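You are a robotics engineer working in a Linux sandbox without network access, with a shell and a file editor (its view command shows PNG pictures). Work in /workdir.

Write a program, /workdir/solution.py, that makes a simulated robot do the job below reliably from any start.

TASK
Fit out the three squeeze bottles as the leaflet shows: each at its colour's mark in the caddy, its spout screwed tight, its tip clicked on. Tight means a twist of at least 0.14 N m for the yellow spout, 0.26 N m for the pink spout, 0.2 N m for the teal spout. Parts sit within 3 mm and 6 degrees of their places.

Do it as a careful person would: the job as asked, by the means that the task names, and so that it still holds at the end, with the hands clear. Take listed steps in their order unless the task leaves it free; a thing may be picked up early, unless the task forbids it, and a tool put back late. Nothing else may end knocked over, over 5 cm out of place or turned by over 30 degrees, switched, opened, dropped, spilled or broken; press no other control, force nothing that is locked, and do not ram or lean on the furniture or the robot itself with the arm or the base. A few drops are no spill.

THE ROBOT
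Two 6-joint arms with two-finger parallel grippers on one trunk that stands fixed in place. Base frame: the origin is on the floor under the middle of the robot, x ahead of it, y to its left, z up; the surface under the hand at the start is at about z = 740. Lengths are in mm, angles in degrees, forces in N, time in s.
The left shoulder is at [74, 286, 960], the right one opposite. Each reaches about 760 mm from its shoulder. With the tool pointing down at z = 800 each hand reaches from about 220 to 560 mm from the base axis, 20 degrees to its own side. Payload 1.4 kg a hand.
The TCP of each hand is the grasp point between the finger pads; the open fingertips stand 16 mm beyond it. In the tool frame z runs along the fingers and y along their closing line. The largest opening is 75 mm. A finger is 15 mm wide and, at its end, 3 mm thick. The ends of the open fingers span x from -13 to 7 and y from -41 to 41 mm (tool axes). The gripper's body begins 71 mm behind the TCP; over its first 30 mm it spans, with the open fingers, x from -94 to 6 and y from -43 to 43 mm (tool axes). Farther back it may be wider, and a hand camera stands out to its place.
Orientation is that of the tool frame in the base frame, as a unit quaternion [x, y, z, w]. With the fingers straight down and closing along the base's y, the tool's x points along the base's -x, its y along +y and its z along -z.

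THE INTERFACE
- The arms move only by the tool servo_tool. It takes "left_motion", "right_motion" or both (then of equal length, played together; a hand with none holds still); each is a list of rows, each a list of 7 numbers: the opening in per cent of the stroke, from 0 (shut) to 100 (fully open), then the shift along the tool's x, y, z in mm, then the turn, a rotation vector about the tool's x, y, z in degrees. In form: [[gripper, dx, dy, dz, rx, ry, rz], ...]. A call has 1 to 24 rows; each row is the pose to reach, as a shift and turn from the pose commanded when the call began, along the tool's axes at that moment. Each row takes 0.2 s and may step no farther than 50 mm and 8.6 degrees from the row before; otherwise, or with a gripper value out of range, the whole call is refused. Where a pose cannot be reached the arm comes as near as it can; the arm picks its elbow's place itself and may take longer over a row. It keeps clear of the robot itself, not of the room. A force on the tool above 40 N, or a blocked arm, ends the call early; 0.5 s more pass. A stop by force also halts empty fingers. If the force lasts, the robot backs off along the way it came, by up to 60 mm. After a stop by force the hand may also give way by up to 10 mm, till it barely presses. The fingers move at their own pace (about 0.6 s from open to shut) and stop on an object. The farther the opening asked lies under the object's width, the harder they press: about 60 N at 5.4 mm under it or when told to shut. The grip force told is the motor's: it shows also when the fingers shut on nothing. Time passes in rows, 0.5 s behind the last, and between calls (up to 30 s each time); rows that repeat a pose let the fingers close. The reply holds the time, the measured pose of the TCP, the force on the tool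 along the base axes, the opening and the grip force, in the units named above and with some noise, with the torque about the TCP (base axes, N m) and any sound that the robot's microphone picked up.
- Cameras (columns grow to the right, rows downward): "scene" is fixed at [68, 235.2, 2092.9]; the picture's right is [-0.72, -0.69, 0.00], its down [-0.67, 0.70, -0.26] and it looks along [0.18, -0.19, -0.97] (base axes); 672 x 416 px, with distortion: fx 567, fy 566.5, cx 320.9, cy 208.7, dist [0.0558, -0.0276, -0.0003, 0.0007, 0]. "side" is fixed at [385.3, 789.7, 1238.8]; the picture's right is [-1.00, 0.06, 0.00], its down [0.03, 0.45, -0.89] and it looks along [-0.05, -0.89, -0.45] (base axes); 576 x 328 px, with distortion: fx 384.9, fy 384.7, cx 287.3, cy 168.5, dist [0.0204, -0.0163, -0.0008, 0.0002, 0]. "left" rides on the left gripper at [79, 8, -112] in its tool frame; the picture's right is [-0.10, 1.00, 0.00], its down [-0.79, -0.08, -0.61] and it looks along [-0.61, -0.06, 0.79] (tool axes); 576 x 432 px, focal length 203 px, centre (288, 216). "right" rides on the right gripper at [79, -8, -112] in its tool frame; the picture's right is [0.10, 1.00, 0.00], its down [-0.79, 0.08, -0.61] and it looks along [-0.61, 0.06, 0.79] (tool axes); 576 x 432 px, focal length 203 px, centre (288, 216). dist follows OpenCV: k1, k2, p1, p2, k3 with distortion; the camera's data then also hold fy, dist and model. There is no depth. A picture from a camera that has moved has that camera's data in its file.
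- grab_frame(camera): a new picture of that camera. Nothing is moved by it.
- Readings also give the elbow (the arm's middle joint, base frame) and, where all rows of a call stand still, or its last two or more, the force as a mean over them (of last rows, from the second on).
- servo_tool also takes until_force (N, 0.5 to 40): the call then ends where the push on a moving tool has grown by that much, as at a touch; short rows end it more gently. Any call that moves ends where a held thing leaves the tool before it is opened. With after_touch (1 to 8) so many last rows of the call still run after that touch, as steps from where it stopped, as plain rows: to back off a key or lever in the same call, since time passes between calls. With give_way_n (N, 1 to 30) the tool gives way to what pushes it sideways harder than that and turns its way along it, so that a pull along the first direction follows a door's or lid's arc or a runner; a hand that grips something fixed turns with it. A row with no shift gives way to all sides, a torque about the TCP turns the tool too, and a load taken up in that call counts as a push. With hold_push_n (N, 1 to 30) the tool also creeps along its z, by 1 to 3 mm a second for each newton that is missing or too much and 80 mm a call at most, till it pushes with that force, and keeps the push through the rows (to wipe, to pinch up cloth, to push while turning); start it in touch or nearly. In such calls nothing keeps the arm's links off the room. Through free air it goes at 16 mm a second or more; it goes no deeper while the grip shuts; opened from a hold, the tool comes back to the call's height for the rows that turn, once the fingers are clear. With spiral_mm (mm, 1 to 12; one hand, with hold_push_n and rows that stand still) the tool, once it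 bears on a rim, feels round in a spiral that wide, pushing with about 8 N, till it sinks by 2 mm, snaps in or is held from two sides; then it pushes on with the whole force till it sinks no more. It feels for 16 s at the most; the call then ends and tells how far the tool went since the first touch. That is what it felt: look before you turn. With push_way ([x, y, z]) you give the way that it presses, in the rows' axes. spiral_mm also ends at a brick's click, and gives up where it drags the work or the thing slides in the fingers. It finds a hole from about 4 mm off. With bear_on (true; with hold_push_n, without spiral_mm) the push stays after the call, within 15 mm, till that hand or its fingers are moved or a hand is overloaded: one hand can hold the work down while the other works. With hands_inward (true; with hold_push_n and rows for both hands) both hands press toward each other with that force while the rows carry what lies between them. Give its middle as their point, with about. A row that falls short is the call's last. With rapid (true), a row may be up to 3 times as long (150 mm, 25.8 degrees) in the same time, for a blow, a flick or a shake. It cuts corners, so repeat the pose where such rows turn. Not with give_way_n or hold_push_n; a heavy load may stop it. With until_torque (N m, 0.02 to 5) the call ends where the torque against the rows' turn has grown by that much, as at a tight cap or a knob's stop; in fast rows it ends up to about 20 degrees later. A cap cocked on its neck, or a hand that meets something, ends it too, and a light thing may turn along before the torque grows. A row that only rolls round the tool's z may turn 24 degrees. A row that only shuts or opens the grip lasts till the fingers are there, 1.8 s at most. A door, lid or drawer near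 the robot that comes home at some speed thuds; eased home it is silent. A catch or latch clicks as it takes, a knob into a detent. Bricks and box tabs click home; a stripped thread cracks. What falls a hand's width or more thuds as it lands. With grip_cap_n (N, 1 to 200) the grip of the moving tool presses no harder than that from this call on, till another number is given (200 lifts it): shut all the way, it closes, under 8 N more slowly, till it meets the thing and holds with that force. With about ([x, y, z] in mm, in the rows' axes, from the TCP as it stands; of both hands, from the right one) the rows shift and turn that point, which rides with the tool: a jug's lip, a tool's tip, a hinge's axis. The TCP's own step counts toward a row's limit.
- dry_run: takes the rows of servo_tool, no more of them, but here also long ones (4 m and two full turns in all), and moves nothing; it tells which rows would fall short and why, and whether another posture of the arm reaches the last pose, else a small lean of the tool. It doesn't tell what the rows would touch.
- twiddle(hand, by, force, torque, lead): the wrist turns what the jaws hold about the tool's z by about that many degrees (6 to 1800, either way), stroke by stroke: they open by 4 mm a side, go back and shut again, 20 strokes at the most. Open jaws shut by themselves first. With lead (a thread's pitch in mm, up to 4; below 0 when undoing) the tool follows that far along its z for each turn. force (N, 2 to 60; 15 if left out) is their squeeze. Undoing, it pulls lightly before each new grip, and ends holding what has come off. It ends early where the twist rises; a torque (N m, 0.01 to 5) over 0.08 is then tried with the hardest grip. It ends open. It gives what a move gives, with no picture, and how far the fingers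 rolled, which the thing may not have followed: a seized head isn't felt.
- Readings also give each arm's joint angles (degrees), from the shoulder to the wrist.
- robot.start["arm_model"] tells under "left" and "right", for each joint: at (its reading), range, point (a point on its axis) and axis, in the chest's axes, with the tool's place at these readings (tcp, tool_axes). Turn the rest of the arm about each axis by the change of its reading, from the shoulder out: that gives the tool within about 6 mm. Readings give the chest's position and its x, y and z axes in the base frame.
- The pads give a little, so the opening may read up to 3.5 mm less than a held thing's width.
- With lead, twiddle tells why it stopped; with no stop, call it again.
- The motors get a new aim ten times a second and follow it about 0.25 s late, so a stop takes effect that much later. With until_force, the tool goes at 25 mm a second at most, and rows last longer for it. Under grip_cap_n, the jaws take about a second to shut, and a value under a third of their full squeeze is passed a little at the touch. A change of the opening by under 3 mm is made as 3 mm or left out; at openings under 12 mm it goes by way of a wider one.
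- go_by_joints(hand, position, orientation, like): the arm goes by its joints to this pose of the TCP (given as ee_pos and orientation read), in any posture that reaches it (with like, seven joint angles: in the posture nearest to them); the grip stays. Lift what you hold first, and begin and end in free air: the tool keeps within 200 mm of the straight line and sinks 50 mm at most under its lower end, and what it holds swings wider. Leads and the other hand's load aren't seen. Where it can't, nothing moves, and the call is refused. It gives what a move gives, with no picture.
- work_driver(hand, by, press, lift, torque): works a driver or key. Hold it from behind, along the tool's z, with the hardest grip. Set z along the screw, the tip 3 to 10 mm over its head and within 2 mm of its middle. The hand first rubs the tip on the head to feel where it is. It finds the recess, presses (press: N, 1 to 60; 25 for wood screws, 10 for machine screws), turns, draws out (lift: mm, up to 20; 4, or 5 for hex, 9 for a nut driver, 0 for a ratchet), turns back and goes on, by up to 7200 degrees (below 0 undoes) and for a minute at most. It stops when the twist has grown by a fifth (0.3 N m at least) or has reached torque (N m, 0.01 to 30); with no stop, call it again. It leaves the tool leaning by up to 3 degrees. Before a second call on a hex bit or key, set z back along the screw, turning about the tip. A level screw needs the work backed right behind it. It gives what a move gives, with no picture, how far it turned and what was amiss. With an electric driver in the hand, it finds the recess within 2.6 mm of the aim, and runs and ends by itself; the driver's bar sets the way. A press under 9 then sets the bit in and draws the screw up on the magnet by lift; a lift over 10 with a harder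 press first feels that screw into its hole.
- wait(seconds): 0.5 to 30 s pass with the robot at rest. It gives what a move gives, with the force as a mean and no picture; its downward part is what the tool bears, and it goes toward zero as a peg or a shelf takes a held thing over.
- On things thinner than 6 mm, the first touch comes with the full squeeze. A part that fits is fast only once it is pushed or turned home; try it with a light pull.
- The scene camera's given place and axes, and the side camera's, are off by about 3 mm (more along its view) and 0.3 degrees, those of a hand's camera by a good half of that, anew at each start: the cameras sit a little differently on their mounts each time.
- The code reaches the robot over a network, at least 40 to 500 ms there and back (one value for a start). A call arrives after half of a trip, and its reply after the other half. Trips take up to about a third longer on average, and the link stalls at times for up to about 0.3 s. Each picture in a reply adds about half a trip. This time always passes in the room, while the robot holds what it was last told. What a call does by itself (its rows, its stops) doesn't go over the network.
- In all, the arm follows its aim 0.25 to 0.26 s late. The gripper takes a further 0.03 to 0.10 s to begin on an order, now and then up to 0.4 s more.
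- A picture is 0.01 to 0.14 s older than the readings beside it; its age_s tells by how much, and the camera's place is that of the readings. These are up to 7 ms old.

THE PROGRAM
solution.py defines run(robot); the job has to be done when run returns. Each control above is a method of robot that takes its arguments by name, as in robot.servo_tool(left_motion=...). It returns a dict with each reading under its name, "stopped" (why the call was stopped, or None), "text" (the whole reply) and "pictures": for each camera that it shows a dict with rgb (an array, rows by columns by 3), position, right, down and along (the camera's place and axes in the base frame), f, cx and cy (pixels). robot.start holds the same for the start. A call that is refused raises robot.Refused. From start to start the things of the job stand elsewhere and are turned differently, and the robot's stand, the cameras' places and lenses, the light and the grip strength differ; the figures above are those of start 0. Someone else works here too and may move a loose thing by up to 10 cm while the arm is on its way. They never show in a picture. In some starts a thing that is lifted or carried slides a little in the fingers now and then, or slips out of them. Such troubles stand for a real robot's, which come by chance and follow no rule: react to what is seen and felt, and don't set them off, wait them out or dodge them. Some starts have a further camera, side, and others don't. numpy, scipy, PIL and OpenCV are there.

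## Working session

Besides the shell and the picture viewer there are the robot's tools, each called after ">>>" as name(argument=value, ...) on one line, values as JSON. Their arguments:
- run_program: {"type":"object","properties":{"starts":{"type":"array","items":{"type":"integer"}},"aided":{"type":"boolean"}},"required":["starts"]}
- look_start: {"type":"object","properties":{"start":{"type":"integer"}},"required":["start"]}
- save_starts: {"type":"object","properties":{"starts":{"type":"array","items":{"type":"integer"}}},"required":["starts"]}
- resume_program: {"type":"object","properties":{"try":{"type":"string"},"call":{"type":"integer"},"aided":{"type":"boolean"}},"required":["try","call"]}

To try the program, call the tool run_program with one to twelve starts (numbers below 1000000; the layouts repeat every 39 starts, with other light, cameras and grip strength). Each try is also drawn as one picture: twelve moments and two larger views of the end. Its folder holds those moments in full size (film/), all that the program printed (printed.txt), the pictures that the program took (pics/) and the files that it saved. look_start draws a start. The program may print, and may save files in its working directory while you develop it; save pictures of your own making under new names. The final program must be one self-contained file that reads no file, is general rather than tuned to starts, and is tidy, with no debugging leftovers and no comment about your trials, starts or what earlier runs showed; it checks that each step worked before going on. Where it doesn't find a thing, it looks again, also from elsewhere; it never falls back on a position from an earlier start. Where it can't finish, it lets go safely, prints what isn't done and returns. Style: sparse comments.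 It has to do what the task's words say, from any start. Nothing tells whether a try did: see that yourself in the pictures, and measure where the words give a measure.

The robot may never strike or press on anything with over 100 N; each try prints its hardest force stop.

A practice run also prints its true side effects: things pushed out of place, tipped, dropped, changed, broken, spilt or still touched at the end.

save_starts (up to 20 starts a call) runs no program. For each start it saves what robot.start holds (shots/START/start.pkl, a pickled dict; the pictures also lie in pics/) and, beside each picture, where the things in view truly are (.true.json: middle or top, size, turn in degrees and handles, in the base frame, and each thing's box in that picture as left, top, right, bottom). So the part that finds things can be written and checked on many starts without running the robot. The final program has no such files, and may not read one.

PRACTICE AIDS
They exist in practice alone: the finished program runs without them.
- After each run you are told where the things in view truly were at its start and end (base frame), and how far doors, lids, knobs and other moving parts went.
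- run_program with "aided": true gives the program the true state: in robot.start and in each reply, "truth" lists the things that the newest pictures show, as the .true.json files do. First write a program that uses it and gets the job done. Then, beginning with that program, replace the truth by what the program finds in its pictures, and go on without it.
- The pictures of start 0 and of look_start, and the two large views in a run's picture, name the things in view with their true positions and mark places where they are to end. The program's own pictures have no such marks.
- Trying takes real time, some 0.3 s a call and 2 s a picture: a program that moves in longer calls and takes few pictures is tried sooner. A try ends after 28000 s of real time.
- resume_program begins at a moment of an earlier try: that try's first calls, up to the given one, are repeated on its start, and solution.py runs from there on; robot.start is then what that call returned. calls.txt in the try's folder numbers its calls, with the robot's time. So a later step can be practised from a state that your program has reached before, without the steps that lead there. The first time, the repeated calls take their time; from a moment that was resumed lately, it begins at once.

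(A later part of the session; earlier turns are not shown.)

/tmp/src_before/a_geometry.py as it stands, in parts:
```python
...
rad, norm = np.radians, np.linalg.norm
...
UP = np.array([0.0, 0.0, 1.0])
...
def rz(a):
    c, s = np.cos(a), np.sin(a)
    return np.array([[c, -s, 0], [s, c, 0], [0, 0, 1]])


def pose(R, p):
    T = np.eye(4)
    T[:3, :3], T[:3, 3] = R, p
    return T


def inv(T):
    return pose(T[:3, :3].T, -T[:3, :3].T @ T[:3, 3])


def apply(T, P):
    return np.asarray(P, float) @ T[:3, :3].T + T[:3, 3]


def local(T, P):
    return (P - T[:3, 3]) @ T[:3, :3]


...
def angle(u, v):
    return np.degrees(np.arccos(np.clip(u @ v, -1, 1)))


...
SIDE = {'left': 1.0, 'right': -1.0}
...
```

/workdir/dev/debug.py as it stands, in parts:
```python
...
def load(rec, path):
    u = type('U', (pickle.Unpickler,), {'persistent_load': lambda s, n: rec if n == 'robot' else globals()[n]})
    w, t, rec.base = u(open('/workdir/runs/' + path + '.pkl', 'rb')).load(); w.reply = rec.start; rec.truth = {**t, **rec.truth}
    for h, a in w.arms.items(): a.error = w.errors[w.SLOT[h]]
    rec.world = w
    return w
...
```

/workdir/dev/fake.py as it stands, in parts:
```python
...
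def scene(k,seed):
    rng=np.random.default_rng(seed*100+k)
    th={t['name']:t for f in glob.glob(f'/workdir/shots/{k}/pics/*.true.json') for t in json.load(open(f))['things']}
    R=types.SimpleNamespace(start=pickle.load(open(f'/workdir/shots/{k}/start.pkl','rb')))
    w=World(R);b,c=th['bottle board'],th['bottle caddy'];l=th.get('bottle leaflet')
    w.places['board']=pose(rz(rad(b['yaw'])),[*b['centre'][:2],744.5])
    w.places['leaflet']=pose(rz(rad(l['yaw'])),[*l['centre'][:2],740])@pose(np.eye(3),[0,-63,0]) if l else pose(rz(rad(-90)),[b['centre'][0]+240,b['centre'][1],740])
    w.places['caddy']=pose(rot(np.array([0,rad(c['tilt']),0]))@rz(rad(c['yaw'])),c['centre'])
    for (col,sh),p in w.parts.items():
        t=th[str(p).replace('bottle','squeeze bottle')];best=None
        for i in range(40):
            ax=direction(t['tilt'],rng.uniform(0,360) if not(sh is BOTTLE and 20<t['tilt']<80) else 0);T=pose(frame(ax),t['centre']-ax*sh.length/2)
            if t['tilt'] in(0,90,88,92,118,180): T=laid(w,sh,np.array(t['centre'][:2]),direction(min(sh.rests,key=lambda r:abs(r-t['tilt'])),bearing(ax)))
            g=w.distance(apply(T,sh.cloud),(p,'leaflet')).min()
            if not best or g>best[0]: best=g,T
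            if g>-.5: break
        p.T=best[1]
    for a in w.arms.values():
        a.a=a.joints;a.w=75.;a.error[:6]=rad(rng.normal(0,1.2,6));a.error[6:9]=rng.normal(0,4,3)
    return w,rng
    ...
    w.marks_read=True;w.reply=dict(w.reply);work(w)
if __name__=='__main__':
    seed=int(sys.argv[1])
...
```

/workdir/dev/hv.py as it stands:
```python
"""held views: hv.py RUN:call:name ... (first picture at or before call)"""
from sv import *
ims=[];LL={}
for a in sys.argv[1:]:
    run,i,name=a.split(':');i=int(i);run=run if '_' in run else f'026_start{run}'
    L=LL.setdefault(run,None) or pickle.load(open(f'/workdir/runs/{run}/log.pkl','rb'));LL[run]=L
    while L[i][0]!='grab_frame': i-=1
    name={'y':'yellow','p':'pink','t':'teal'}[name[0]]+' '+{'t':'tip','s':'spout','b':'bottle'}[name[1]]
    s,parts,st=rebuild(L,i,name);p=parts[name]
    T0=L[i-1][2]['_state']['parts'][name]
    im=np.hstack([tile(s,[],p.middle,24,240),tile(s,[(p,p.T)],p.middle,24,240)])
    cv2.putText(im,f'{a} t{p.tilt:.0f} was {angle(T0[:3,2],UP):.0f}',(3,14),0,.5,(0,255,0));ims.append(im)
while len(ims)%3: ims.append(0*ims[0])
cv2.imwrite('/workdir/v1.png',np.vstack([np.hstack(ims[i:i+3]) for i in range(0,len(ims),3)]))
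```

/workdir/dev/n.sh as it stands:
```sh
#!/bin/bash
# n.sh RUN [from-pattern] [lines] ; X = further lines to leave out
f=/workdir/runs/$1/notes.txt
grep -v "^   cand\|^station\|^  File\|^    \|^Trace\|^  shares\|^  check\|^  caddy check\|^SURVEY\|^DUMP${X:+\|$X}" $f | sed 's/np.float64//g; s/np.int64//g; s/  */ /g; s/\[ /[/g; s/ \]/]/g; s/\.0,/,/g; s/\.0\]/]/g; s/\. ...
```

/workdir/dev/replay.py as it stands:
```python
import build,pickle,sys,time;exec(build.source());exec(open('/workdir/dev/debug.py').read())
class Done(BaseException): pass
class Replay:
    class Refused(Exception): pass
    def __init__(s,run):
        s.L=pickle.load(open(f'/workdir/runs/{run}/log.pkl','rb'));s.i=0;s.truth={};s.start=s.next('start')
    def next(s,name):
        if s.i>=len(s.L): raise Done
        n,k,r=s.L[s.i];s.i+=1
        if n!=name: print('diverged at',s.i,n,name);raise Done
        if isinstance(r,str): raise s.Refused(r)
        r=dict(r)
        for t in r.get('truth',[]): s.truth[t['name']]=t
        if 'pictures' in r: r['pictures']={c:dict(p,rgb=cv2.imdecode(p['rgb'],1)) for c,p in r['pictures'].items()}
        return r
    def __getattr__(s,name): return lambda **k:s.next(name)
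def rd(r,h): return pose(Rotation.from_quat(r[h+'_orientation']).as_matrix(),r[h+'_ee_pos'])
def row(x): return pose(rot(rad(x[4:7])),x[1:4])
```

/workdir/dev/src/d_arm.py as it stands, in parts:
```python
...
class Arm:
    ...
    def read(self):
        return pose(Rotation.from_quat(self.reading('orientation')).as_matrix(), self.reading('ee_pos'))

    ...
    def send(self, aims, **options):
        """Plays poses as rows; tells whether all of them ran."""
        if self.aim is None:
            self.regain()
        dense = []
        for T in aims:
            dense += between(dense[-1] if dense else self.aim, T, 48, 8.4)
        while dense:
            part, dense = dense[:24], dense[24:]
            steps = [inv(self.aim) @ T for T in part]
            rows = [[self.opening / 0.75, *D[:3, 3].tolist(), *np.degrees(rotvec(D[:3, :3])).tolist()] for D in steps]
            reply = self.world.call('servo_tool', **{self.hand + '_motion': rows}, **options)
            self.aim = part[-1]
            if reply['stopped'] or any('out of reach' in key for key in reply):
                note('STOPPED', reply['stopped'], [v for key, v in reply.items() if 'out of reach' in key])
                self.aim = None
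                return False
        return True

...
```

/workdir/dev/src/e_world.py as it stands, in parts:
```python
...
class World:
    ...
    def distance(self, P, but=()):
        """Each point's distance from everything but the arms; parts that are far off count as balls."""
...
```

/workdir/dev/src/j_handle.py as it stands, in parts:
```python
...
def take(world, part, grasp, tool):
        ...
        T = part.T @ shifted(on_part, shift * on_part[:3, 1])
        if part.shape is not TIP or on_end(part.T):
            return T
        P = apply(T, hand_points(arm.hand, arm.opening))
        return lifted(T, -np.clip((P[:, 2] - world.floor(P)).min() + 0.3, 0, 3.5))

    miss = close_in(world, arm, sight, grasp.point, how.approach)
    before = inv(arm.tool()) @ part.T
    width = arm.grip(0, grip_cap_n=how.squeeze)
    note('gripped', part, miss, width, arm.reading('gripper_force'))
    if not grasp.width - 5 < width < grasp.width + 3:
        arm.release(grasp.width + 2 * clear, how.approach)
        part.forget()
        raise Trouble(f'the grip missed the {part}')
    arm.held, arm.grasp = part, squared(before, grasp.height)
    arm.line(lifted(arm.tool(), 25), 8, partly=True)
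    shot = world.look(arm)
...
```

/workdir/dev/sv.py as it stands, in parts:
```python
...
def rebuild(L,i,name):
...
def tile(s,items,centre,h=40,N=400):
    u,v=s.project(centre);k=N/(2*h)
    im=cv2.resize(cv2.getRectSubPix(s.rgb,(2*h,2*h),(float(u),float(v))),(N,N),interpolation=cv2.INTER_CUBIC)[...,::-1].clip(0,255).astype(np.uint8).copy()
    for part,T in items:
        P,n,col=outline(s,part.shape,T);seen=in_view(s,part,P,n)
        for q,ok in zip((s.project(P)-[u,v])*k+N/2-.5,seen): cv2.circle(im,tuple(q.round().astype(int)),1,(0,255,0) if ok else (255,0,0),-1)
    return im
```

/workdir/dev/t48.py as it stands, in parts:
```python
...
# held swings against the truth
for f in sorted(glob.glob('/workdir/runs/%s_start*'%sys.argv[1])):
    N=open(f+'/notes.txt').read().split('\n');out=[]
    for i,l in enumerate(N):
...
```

```bash
cd /workdir/dev; for s in 15 11; do echo == $s; X="^end\|^held\|^  under\|^fitted\|^lookouts\|^gripped\|^  dipped" W=170 ./n.sh 027_start$s "MOVE" 300 | grep -v "^  off\|^ off\|^loose.* 0\.[5-9].* 0\.[5-9]\|^ over\|^ hooked\|^ swept\|^put .bottle\|^left .bottle" | head -70; done
```

```text
== 15
MOVE ytip via left 53 [-2.5 0 12.5] [259 -20 765] l9 > [364 280 767] l52 cost 5.41 call 25 true [256, -17, 750] y-156 t56
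TROUBLE the ytip lies otherwise than it seemed call 26 close_in
MOVE ytip via right -8 [2.5 0 12.5] [269 -22 762] l48 > [237 -11 764] l-8 cost 5.44 call 50 true [256, -17, 750] y-156 t56
TROUBLE the ytip lies otherwise than it seemed call 52 close_in
MOVE ttip via left -90 [0 0 11] [277 39 766] l0 > [294 122 766] l0 cost 5.48 call 82 true [274, 36, 755] y-3 t90
down ttip 2.16 750.69 89.51
caddy gripped 1.41 21.10
caddy down [381.3 56.2 773.8] [-0.6 0.8 0.8]
caddy moved {'board': ((82), (99)), 'caddy': ((141), (228))} [-1.4 2.5 0] 0.60
MOVE pbottle last left 0 [0 0 4] [442 337 819] l0 > [379 57 827] l0 cost 0.88 call 122 true [442, 334, 801] y103 t0
loose pbottle 0.47 0.93 [-0 -0.3 0] 0.06
MOVE ybottle last left 0 [0 0 4] [456 212 820] l0 > [435 82 827] l0 cost 1.08 call 145 true [455, 209, 801] y-138 t0
loose ybottle 0.49 0.85 [0 0.1 -0] 0.03
MOVE tbottle last left -20 [0 0 4] [268 259 819] l-20 > [320 33 827] l-19 cost 1.54 call 178 true [267, 259, 801] y24 t0
MOVE pspout last right -64 [0 0 8.5] [351 -108 771] l54 > [382 51 866] l-63 cost 4.66 call 208 true [345, -112, 761] y10 t118
put pspout slant 16 left 1.26 [-1.2 -0.8] true [378, 56, 875] y-142 t1 true [378, 57, 810] y52 t1
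left pspout 0.97 true [378, 58, 875] y-142 t0
MOVE yspout via right 118 [0 0 8.5] [353 -265 765] l0 > [315 -189 774] l0 cost 6.80 call 244 true [350, -256, 752] y134 t118
down yspout 1.94 749.75 117.81
MOVE yspout last left -64 [0 0 8.5] [314 -184 771] l55 > [441 88 866] l-63 cost 3.85 call 266 true [304, -182, 761] y-170 t118
put yspout slant -16 left 10.48 [2.8 -3.4] true [439, 77, 884] y22 t3 true [437, 80, 810] y-159 t1
put yspout slant -16 left 1.29 [0.1 0] true [440, 86, 875] y22 t1 true [441, 85, 810] y-156 t1
left yspout 0.94 true [441, 85, 875] y22 t0
MOVE tspout last right -64 [0 0 8.5] [435 -159 772] l28 > [334 30 866] l-64 cost 4.38 call 326 true [426, -153, 765] y11 t90
loose tspout 0.41 0.93 [-0.7 -1.8 0] 1.15
loose tspout 0.26 0.76 [0.9 1.6 -0.1] 2.13
put tspout slant 16 left -0.66 [1.3 5.5] true [331, 37, 875] y-55 t2 true [333, 36, 810] y-88 t2
put tspout slant 16 left 2.84 [-4.1 7.3] true [336, 31, 875] y-56 t3 true [336, 28, 810] y-87 t3
belied 5 58
TROUBLE the caddy is not where it was call 417 _looking
STOPPED stopped in row 10 (right hand): the held thing left the tool; the commanded pose is now the measured one []
TROUBLE the right arm was stopped call 422 line
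MOVE tbottle last right -50 [0 0 4] [434 -280 765] l39 > [349 11 826] l-50 cost 3.67 call 451 true [434, -296, 761] y-156 t90
loose tbottle 0.45 0.50 [-0.6 2.7 0.1] 0.28
MOVE tbottle last right 10 [-1.1 0 4.2] [434 -280 765] l39 > [346 13 827] l9 cost 1.17 call 464 true [436, -296, 788] y-155 t90
belied 0 53
TROUBLE the caddy is not where it was call 466 _looking
down tbottle 1.14 739.33 3.19
loose tbottle 0.09 0.07 [3 1.4 0.1] 0.03
TROUBLE the tbottle is not where it was call 478 set_down
== 11
MOVE ytip via right 90 [0 0 11] [274 -107 766] l0 > [294 -118 766] l0 cost 5.70 call 52 true [274, -105, 755] y-73 t88
down ytip 0.42 749.06 89.32
MOVE ttip via left -102 [-2.5 0 12.5] [311 -5 767] l-11 > [235 32 759] l-12 cost 7.05 call 73 true [309, -4, 755] y-40 t90
loose ttip 0.48 0.94 [-3.4 -3 0.4] 3.40
down ttip 0.89 740.33 90.12
loose ttip 0.18 0.62 [-0.8 -2.9 0] 3.56
TROUBLE the ttip is not where it was call 91 set_down
MOVE ttip via left -96 [2.5 0 12.5] [234 25 758] l-6 > [296 44 767] l-6 cost 8.28 call 140 true [236, 30, 746] y0 t88
TROUBLE the ttip is not where it was call 141 sight
belied 0 220
TROUBLE the caddy is not where it was call 192 _looking
loose ptip 0.40 0.93 [0.5 2.3 -0.2] 4.00
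MOVE ptip via left 114 [2.5 0 12.5] [305 84 768] l23 > [295 120 768] l23 cost 8.10 call 220 true [306, 86, 755] y36 t88
down ptip 2.61 749.59 90.47
caddy gripped 0.82 20.50
caddy down [369 -50.7 772.7] [0.1 -0.7 0]
caddy moved {'board': ((33), (60)), 'caddy': ((116), (224))} [-2.5 3.9 -0] 2.51
MOVE pbottle last left 10 [0 0 4] [396 171 819] l10 > [367 -51 827] l10 cost 1.31 call 271 true [397, 175, 801] y79 t0
loose pbottle 0.34 0.69 [0.2 -0.7 -0.4] 0.10
loose pbottle 0.39 0.72 [-0.1 0.4 0.1] 0.01
MOVE ybottle last left 0 [0 0 4] [369 99 820] l0 > [308 -30 827] l0 cost 1.12 call 301 true [370, 104, 801] y-89 t0
loose ybottle 0.40 0.62 [0.1 -0.7 -0.5] 0.18
loose ybottle 0.41 0.56 [-0.1 0.1 -0] 0.01
loose ybottle 0.42 0.61 [0 0 0.1] 0.06
MOVE tbottle last left 20 [0 0 4] [303 192 819] l19 > [424 -70 827] l20 cost 1.92 call 336 true [305, 195, 801] y127 t0
loose tbottle 0.23 0.69 [1.4 -1.2 -0.4] 0.18
loose tbottle 0.28 0.62 [0.2 -0.1 -0] 0.01
MOVE pspout via right 66 [0 0 8.5] [310 -277 773] l-23 > [350 -218 766] l53 cost 4.54 call 367 true [316, -265, 765] y-16 t90
loose pspout 0.47 0.97 [-0.3 0 0.1] 0.16
down pspout 1.00 749.15 12.41
loose pspout 0.47 0.77 [-2.4 -6 -0.1] 0.01
MOVE pspout last right 0 [0 0 8.5] [353 -217 766] l0 > [367 -50 871] l0 cost 1.23 call 390 true [356, -210, 770] y-111 t0
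put pspout slant 16 left 3.83 [5.1 3.5] true [372, -46, 875] y-83 t1 true [370, -47, 810] y53 t1
STOPPED None ['row 1 (row 1: the arm would meet the other arm; short by 24.0 mm and 4.0 degrees)']
TROUBLE the right arm was stopped call 432 settle
down pspout 15.28 756.25 7.48
loose pspout 0.04 0.38 [6.7 -11.4 0.1] 0.00
TROUBLE the pspout is not where it was call 445 set_down
MOVE pbottle via right 60 [0 0 4] [359 -155 774] l-32 > [368 -258 817] l59 cost 4.53 call 494 true [355, -136, 771] y-154 t90
down pbottle 0.48 748.85 1.38
loose pbottle 0.33 0.96 [-4.9 -2 -0.1] 0.03
MOVE pbottle last right -10 [0 0 4] [366 -256 819] l-9 > [368 -52 827] l-9 cost 1.36 call 516 true [368, -251, 801] y53 t0
loose pbottle 0.30 0.79 [0.1 -0.4 -0] 0.07
MOVE yspout via right -118 [0 0 8.5] [359 -353 765] l0 > [394 -455 765] l0 cost 8.13 call 548 true [354, -351, 752] y-123 t118
loose yspout 0.46 0.95 [0.4 0.1 -0.1] 0.38
down yspout 2.16 742.01 117.98
MOVE yspout last right -64 [0 0 11.5] [385 -450 763] l54 > [311 -41 869] l-63 cost 6.08 call 568 true [390, -443, 752] y173 t118
put yspout slant 16 left 10.05 [1.6 -2.2] true [313, -27, 884] y-88 t2 true [311, -25, 810] y-69 t2
put yspout slant 16 left 1.60 [0.5 -0.4] true [316, -28, 875] y-88 t1 true [316, -28, 810] y-57 t1
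left yspout 0.92 true [315, -27, 875] y-89 t0
MOVE tspout last right -64 [0 0 8.5] [474 -219 763] l28 > [428 -81 866] l-63 cost 3.28 call 635 true [468, -215, 756] y119 t90
loose tspout 0.27 0.61 [-0.3 -0 -0.1] 0.09
MOVE tspout via right -27 [0.7 0 9.6] [474 -219 763] l28 > [406 -285 770] l-14 cost 2.72 call 650 true [467, -215, 779] y119 t90
down tspout 0.52 747.77 50.36
loose tspout 0.14 0.35 [-6.6 6.9 0] 0.00
TROUBLE the tspout is not where it was call 655 set_down
```

```bash
cd /workdir/dev; cat > t49.py <<'E'
from sv import *
import glob
# real swings: true tilt against the tilt that the grasp at the grip implies
n_ep=collections.Counter()
for f in sorted(glob.glob('/workdir/runs/02[4-7]_start*')):
    try: L=pickle.load(open(f+'/log.pkl','rb'))
    except Exception: continue
    ep={}
    for i,(n,k,r) in enumerate(L):
        if isinstance(r,str) or '_state' not in r: continue
        st=r['_state'];tr={t['name'].replace('squeeze ',''):t for t in r.get('truth',[])}
        for h in SIDE:
            if n=='servo_tool' and h+'_motion' in k:
                if k.get('grip_cap_n') and h not in ep and st['parts']:
                    T=st['tools'][h];P=apply(T,[[0,0,9]])
                    name=min(st['parts'],key=lambda p:globals()[p.split()[1].upper()].distance(local(st['parts'][p],P))[0])
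                    if st['parts'][name][2,3]<772 or name.endswith('bottle') and k['grip_cap_n']==25: ep[h]=[name,inv(T)@st['parts'][name],i,[]]
                elif h in ep and k[h+'_motion'][0][0]>0:
                    name,G,i0,d=ep.pop(h);n_ep[name.split()[1]]+=1
                    big=[x for x in d if abs(x[1])>8]
                    if big: print(f[14:],name,i0,'lean',round(-np.degrees(np.arctan2(G[0,2],-G[2,2]))),' '.join('%d:%d'%x for x in (d[:1]+big[:3]+d[-1:])))
            if h in ep and ep[h][0] in tr and n=='grab_frame':
                name,G,i0,d=ep[h];d.append((i,tr[name]['tilt']-angle((st['tools'][h]@G)[:3,2],UP)))
print(n_ep)
E
python t49.py; python hv.py 027_start24:388:ts 027_start24:394:ts 027_start11:423:ps 027_start15:385:ts 027_start11:649:ts 027_start15:410:ts
```

```text
024_start18 teal tip 40 lean -89 42:0 44:-19 44:-19
024_start3 teal tip 108 lean -116 110:-62 110:-62 113:-62 113:-62
024_start3 yellow bottle 217 lean 21 219:0 244:-10 246:-9 249:-9 289:-6
026_start4 pink tip 42 lean 78 44:0 46:27 46:27
026_start4 teal tip 313 lean -8 315:88 315:88 318:89 320:88 411:88
026_start6 teal tip 138 lean 91 140:-1 142:14 142:14
026_start8 pink tip 243 lean -64 245:-1 248:133 248:133
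026_start8 pink tip 264 lean 16 266:179 266:179 268:111 268:111
026_start8 pink tip 282 lean 8 284:178 284:178 287:178 289:178 472:177
026_start8 pink tip 508 lean -8 510:179 510:179 514:178 517:178 527:142
026_start8 pink tip 565 lean 24 567:178 567:178 570:96 570:96
026_start8 pink tip 631 lean -57 633:0 636:133 636:133
026_start8 pink tip 652 lean 24 654:178 654:178 657:159 660:159 667:160
026_start9 yellow tip 406 lean 16 408:87 408:87 410:87 410:87
026_start9 yellow tip 427 lean 16 429:87 429:87 431:87 431:87
026_start9 yellow tip 448 lean 16 450:85 450:85 452:86 452:86
026_start9 yellow tip 468 lean 16 470:86 470:86 472:87 472:87
026_start9 yellow tip 490 lean 15 492:89 492:89 494:89 494:89
026_start9 yellow tip 512 lean 16 514:88 514:88 516:88 516:88
027_start11 pink spout 403 lean 0 405:0 438:33 438:33
027_start13 teal tip 766 lean -65 768:-2 771:28 771:28
027_start15 teal spout 333 lean -64 335:0 421:21 421:21
027_start2 teal tip 840 lean -56 842:-2 845:22 845:22
027_start24 teal spout 368 lean 24 370:0 408:20 408:20
027_start3 teal tip 710 lean -118 712:-17 712:-17 714:-18 714:-18
Counter({'tip': 145, 'bottle': 130, 'spout': 104})
```

View /workdir/v1.png

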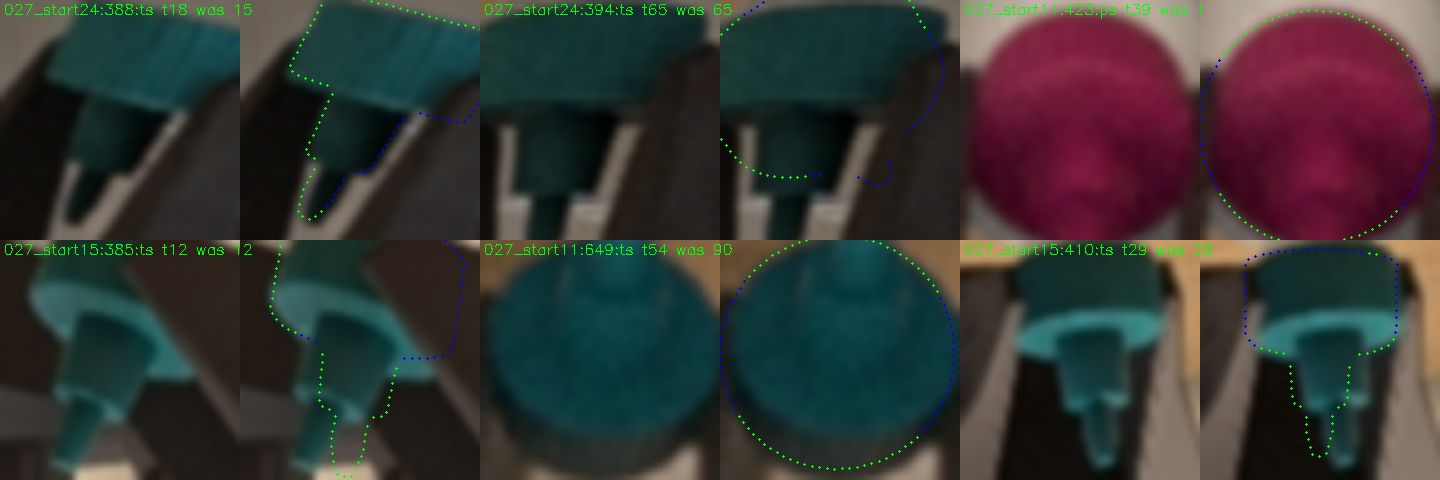

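```bash
cd /workdir/dev; cat > t50.py <<'E'
from sv import *
import glob,re
# each trouble with the true error of the part concerned
for f in sorted(glob.glob('/workdir/runs/%s_start*'%sys.argv[1])):
    N=open(f+'/notes.txt').read().split('\n');L=None
    for i,l in enumerate(N):
        if l.startswith(('TROUBLE','SHIFTED')):
            L=L or pickle.load(open(f+'/log.pkl','rb'));m=re.search(r'call (\d+)',l);extra=''
            nm=re.search(r'(yellow|pink|teal) (spout|tip|bottle)|caddy',l)
            if m and nm:
                c=int(m[1]);name=nm[0];tn='bottle caddy' if name=='caddy' else name.replace('bottle','squeeze bottle')
                t=next((t for j in range(c,-1,-1) if not isinstance(L[j][2],str) for t in L[j][2].get('truth',[]) if t['name']==tn),None)
                st=next(L[j][2]['_state'] for j in range(c-1,0,-1) if not isinstance(L[j][2],str) and '_state' in L[j][2])
                b=next(t for t in L[0][2]['truth'] if t['name']=='bottle board');B=st['places']['board'];G=pose(rz(rad(b['yaw'])),b['centre']);G=G if G[:3,0]@B[:3,0]>0 else G@pose(rz(np.pi),[0,0,0]);G=G@inv(B)
                if name=='caddy': T=st['places']['caddy'];mid=None if T is None else T[:3,3]
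                else: T=st['parts'].get(name);mid=None if T is None else apply(T,UP*globals()[name.split()[1].upper()].length/2)
                if mid is not None and t: extra='ERR %s tilt %d/%d'%((t['centre']-apply(G,mid)).round().astype(int),angle(T[:3,2],UP),t['tilt'])
            print(f[-7:],re.sub(r' +',' ',l[8:]),'<',re.sub(r' +|np.int64',' ',N[i-1])[:int(sys.argv[2]) if len(sys.argv)>2 else 60],extra)
E
python t50.py 027 90 | sed 's/is not where it was/NW/' | cut -c1-230; grep -h "^pulled\|^TEST" ../runs/027*/notes.txt | cut -c1-140;  grep -h "^pressed" ../runs/027*/notes.txt | awk '{print $2,$3}' | sort | uniq -c
```

```text
start11 the teal tip NW call 91 set_down < loose teal tip 0.18 0.62 [-0.8 -2.9 0. ] 3.56 ERR [-1 -4  0] tilt 90/88
start11 the teal tip NW call 141 sight < loose teal tip 0.18 0.55 [0.7 0.7 0.1] 2.10 ERR [1 0 0] tilt 90/88
start11 the caddy NW call 192 _looking < belied 0 220 ERR [-33 -91   0] tilt 0/0
start11 the right arm was stopped call 432 settle < STOPPED None ['row 1 (row 1: the arm would meet the other arm; short by 24.0 mm and 4.0 de 
start11 the pink spout NW call 445 set_down < loose pink spout 0.04 0.38 [ 6.7 -11.4 0.1] 0.00 ERR [  2 -10   1] tilt 0/90
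start11 the teal spout NW call 655 set_down < loose teal spout 0.14 0.35 [-6.6 6.9 0. ] 0.00 ERR [-34   8  -9] tilt 0/118
start13 the teal tip NW call 731 sight < loose teal tip 0.22 0.25 [-2.4 1.1 0. ] 7.92 ERR [0 3 0] tilt 90/88
start15 the yellow tip lies otherwise than it seemed call 26 close_in < loose yellow tip 0.52 0.94 [-0.2 0.4 -0.1] 5.06 ERR [ 0  1 -1] tilt 52/56
start15 the yellow tip lies otherwise than it seemed call 52 close_in < loose yellow tip 0.55 0.85 [-10. 3.8 0.4] 15.00 ERR [0 1 0] tilt 56/56
start15 the caddy NW call 417 _looking < belied 5 58 ERR [ 6 -8  0] tilt 0/0
start15 the right arm was stopped call 422 line < STOPPED stopped in row 10 (right hand): the held thing left the tool; the commanded pose i 
start15 the caddy NW call 466 _looking < belied 0 53 ERR [ 0 12  0] tilt 0/0
start15 the teal bottle NW call 478 set_down < loose teal bottle 0.09 0.07 [3. 1.4 0.1] 0.03 ERR [ 21  -5 -31] tilt 0/90
_start2 the pink spout NW call 179 sight < loose pink spout 0.08 0.11 [ 5.9 3. -0.1] 9.09 ERR [ 16 -54  -4] tilt 89/118
_start2 the grip missed the yellow spout call 548 tighten < fitted yellow bottle 0.74 0.91 [ 0. -0.2 -0. ] ERR [2 3 0] tilt 0/1
start21 the yellow spout NW call 45 set_down < loose yellow spout 0.00 0.04 [0. 0. 0.] 0.00 ERR [-43  -8  -9] tilt 0/120
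start21 the right arm was stopped call 722 nudge < STOPPED None ['row 4 (row 4: the arm would meet the other arm; short by 3.0 mm and 0.0 deg 
start24 the teal spout NW call 31 sight < loose teal spout 0.34 0.34 [ 2. -0.1 0.5] 8.48 ERR [ 0 -5  1] tilt 89/90
start24 the teal spout NW call 81 set_down < loose teal spout 0.09 0.47 [ 4.8 4.6 -0. ] 0.00 ERR [11 11  1] tilt 0/0
start24 the teal spout NW call 334 sight < loose teal spout 0.00 0.03 [ 0. 0. -0.1] 0.03 ERR [ 16 -71   0] tilt 0/0
start24 the caddy NW call 403 _looking < belied 3 65 ERR [-4  0  0] tilt 0/0
start24 the teal spout NW call 415 set_down < loose teal spout 0.06 0.24 [-3.8 5.5 0. ] 0.00 ERR [-20   5   2] tilt 0/90
start24 the teal bottle NW call 463 set_down < loose teal bottle 0.06 0.07 [-5.5 -1.7 -0. ] 0.01 ERR [ 16   6 -30] tilt 0/90
_start3 the teal spout NW call 316 sight < loose teal spout 0.13 0.61 [0.1 0.9 0.2] 0.02 ERR [-5  1  1] tilt 0/0
start31 the left arm was stopped call 158 pass_through < STOPPED stopped in row 8 (left hand): the held thing left the tool; the commanded pose is  
start31 the teal tip does not click on call 824 click_on < pulled 0.73 0.96 true [311.0, 30.0, 870.0] y-108 t0 true [312.0, 31.0, 904.0] y52 t0 ERR [ 1  3 14] tilt 0/0
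start31 the teal tip NW call 857 find_open_end < loose teal tip 0.00 0.07 [-0. 0. -0.] 0.01 ERR [ 18 -46   0] tilt 0/0
_start7 the caddy NW call 97 _looking < belied 12 54 ERR [0 0 1] tilt 0/0
_start7 the pink spout NW call 213 sight < loose pink spout 0.03 0.03 [-1.5 1.7 -0.1] 3.76 ERR [ 62 -47  -4] tilt 89/118
pulled 0.82 0.52 true [472.0, -27.0, 885.0] y125 t0 true [472.0, -27.0, 904.0] y148 t0
TEST pull True
TEST no push
pulled 0.73 0.96 true [311.0, 30.0, 870.0] y-108 t0 true [312.0, 31.0, 904.0] y52 t0
     17 17 True
     10 21 True
      1 4 False
```

```bash
cd /workdir/dev; cat > lv3.py <<'E'
"""loose views at a trouble: lv3.py RUN:call:name"""
from sv import *
def failed_shot(a):
    run,i,name=a.split(':');i=int(i);L=pickle.load(open(f'/workdir/runs/{run}/log.pkl','rb'))
    while L[i][0]!='grab_frame': i-=1
    name={'y':'yellow','p':'pink','t':'teal'}[name[0]]+' '+{'t':'tip','s':'spout','b':'bottle'}[name[1]]
    st=L[i][2]['_state']
    if name not in st['parts']: st['parts'][name]=L[i-1][2]['_state']['parts'][name]
    s,parts,st=rebuild(L,i,name);return s,parts,parts[name],st,L,i
if __name__=='__main__':
    ims=[]
    for a in sys.argv[1:]:
        s,parts,p,st,L,i=failed_shot(a);h=int(np.clip(p.shape.span*1.7*203/norm(s.eye-p.middle),20,80))
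        im=np.hstack([tile(s,[],p.middle,h,220),tile(s,[(p,p.T)],p.middle,h,220)])
        cv2.putText(im,f'{a} f{s.faintest:.1f}',(3,14),0,.5,(0,255,0));ims.append(im)
    while len(ims)%3: ims.append(0*ims[0])
    cv2.imwrite('/workdir/v1.png',np.vstack([np.hstack(ims[i:i+3]) for i in range(0,len(ims),3)]))
E
python lv3.py 027_start11:91:tt 027_start11:141:tt 027_start13:731:tt 027_start24:31:ts 027_start3:316:ts 027_start24:81:ts; W=200 ./n.sh 027_start31 "caddy gripped" 12;  W=200 ./n.sh 027_start2 "PAIR yellow" 12;  W=200 ./n.sh 027_start21 "MOVE" 10
```

```text
caddy gripped 1.34 15.90
caddy down [374 54.4 772.2] [-0.4 -0.5 -0.9]
caddy moved {'board': ((128), (141)), 'caddy': ((138), (197))} [2.8 1.8 -0] 0.78
MOVE pbottle via left 72 [0 0 4] [478 470 765] l-21 > [382 193 816] l72 cost 4.44 call 74 true [486, 443, 761] y-20 t90
loose pbottle 0.39 0.97 [0.1 -1.2 0.5] 0.48
loose pbottle 0.35 0.97 [0.5 -0 -0.2] 0.33
loose pbottle 0.37 0.96 [0.2 0.7 -0.2] 1.32
gripped pbottle 0.87 42.60 24.8
held pbottle 0.98 0.97 [0.6 0.4 -1.1] [-0.6 -0.1 1.8]
held pbottle 0.99 0.99 [-0.1 0.3 -0.2] [-0.2 0.1 0.5]
down pbottle 1.93 750.43 0.78
loose pbottle 0.67 0.97 [-12.3 -8.2 -0] 0.03
MOVE pbottle last left 0 [0 0 4] [374 186 819] l0 > [373 57 827] l0 cost 0.82 call 99 true [379, 179, 801] y-40 t0
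MOVE yspout via right -36 [0 0 8.5] [482 -357 770] l54 > [256 30 760] l-24 cost 4.55 call 25 true [479, -354, 765] y-164 t90
loose yspout 0.70 0.81 [-1.3 1 0.6] 0.74
loose yspout 0.64 0.12 [-0.2 0.1 -0.3] 3.41
gripped yspout 0.75 30.40 56.8
held yspout 0.57 0.57 [-0.7 0.2 -0.5] [0 0.6 0]
held yspout 1.02 0.95 [0.2 0.4 -0.1] [-0 -16.7 -0]
down yspout 0.81 748.95 12.87
loose yspout 0.00 0.04 [0 0 0] 0.00
TROUBLE the yspout is not where it was call 45 set_down
loose ptip 0.55 0.93 [0.6 1.1 -0.2] 0.96
end ptip 18.90 -0.21968365 0.10984182 89.98 snap81.png
```

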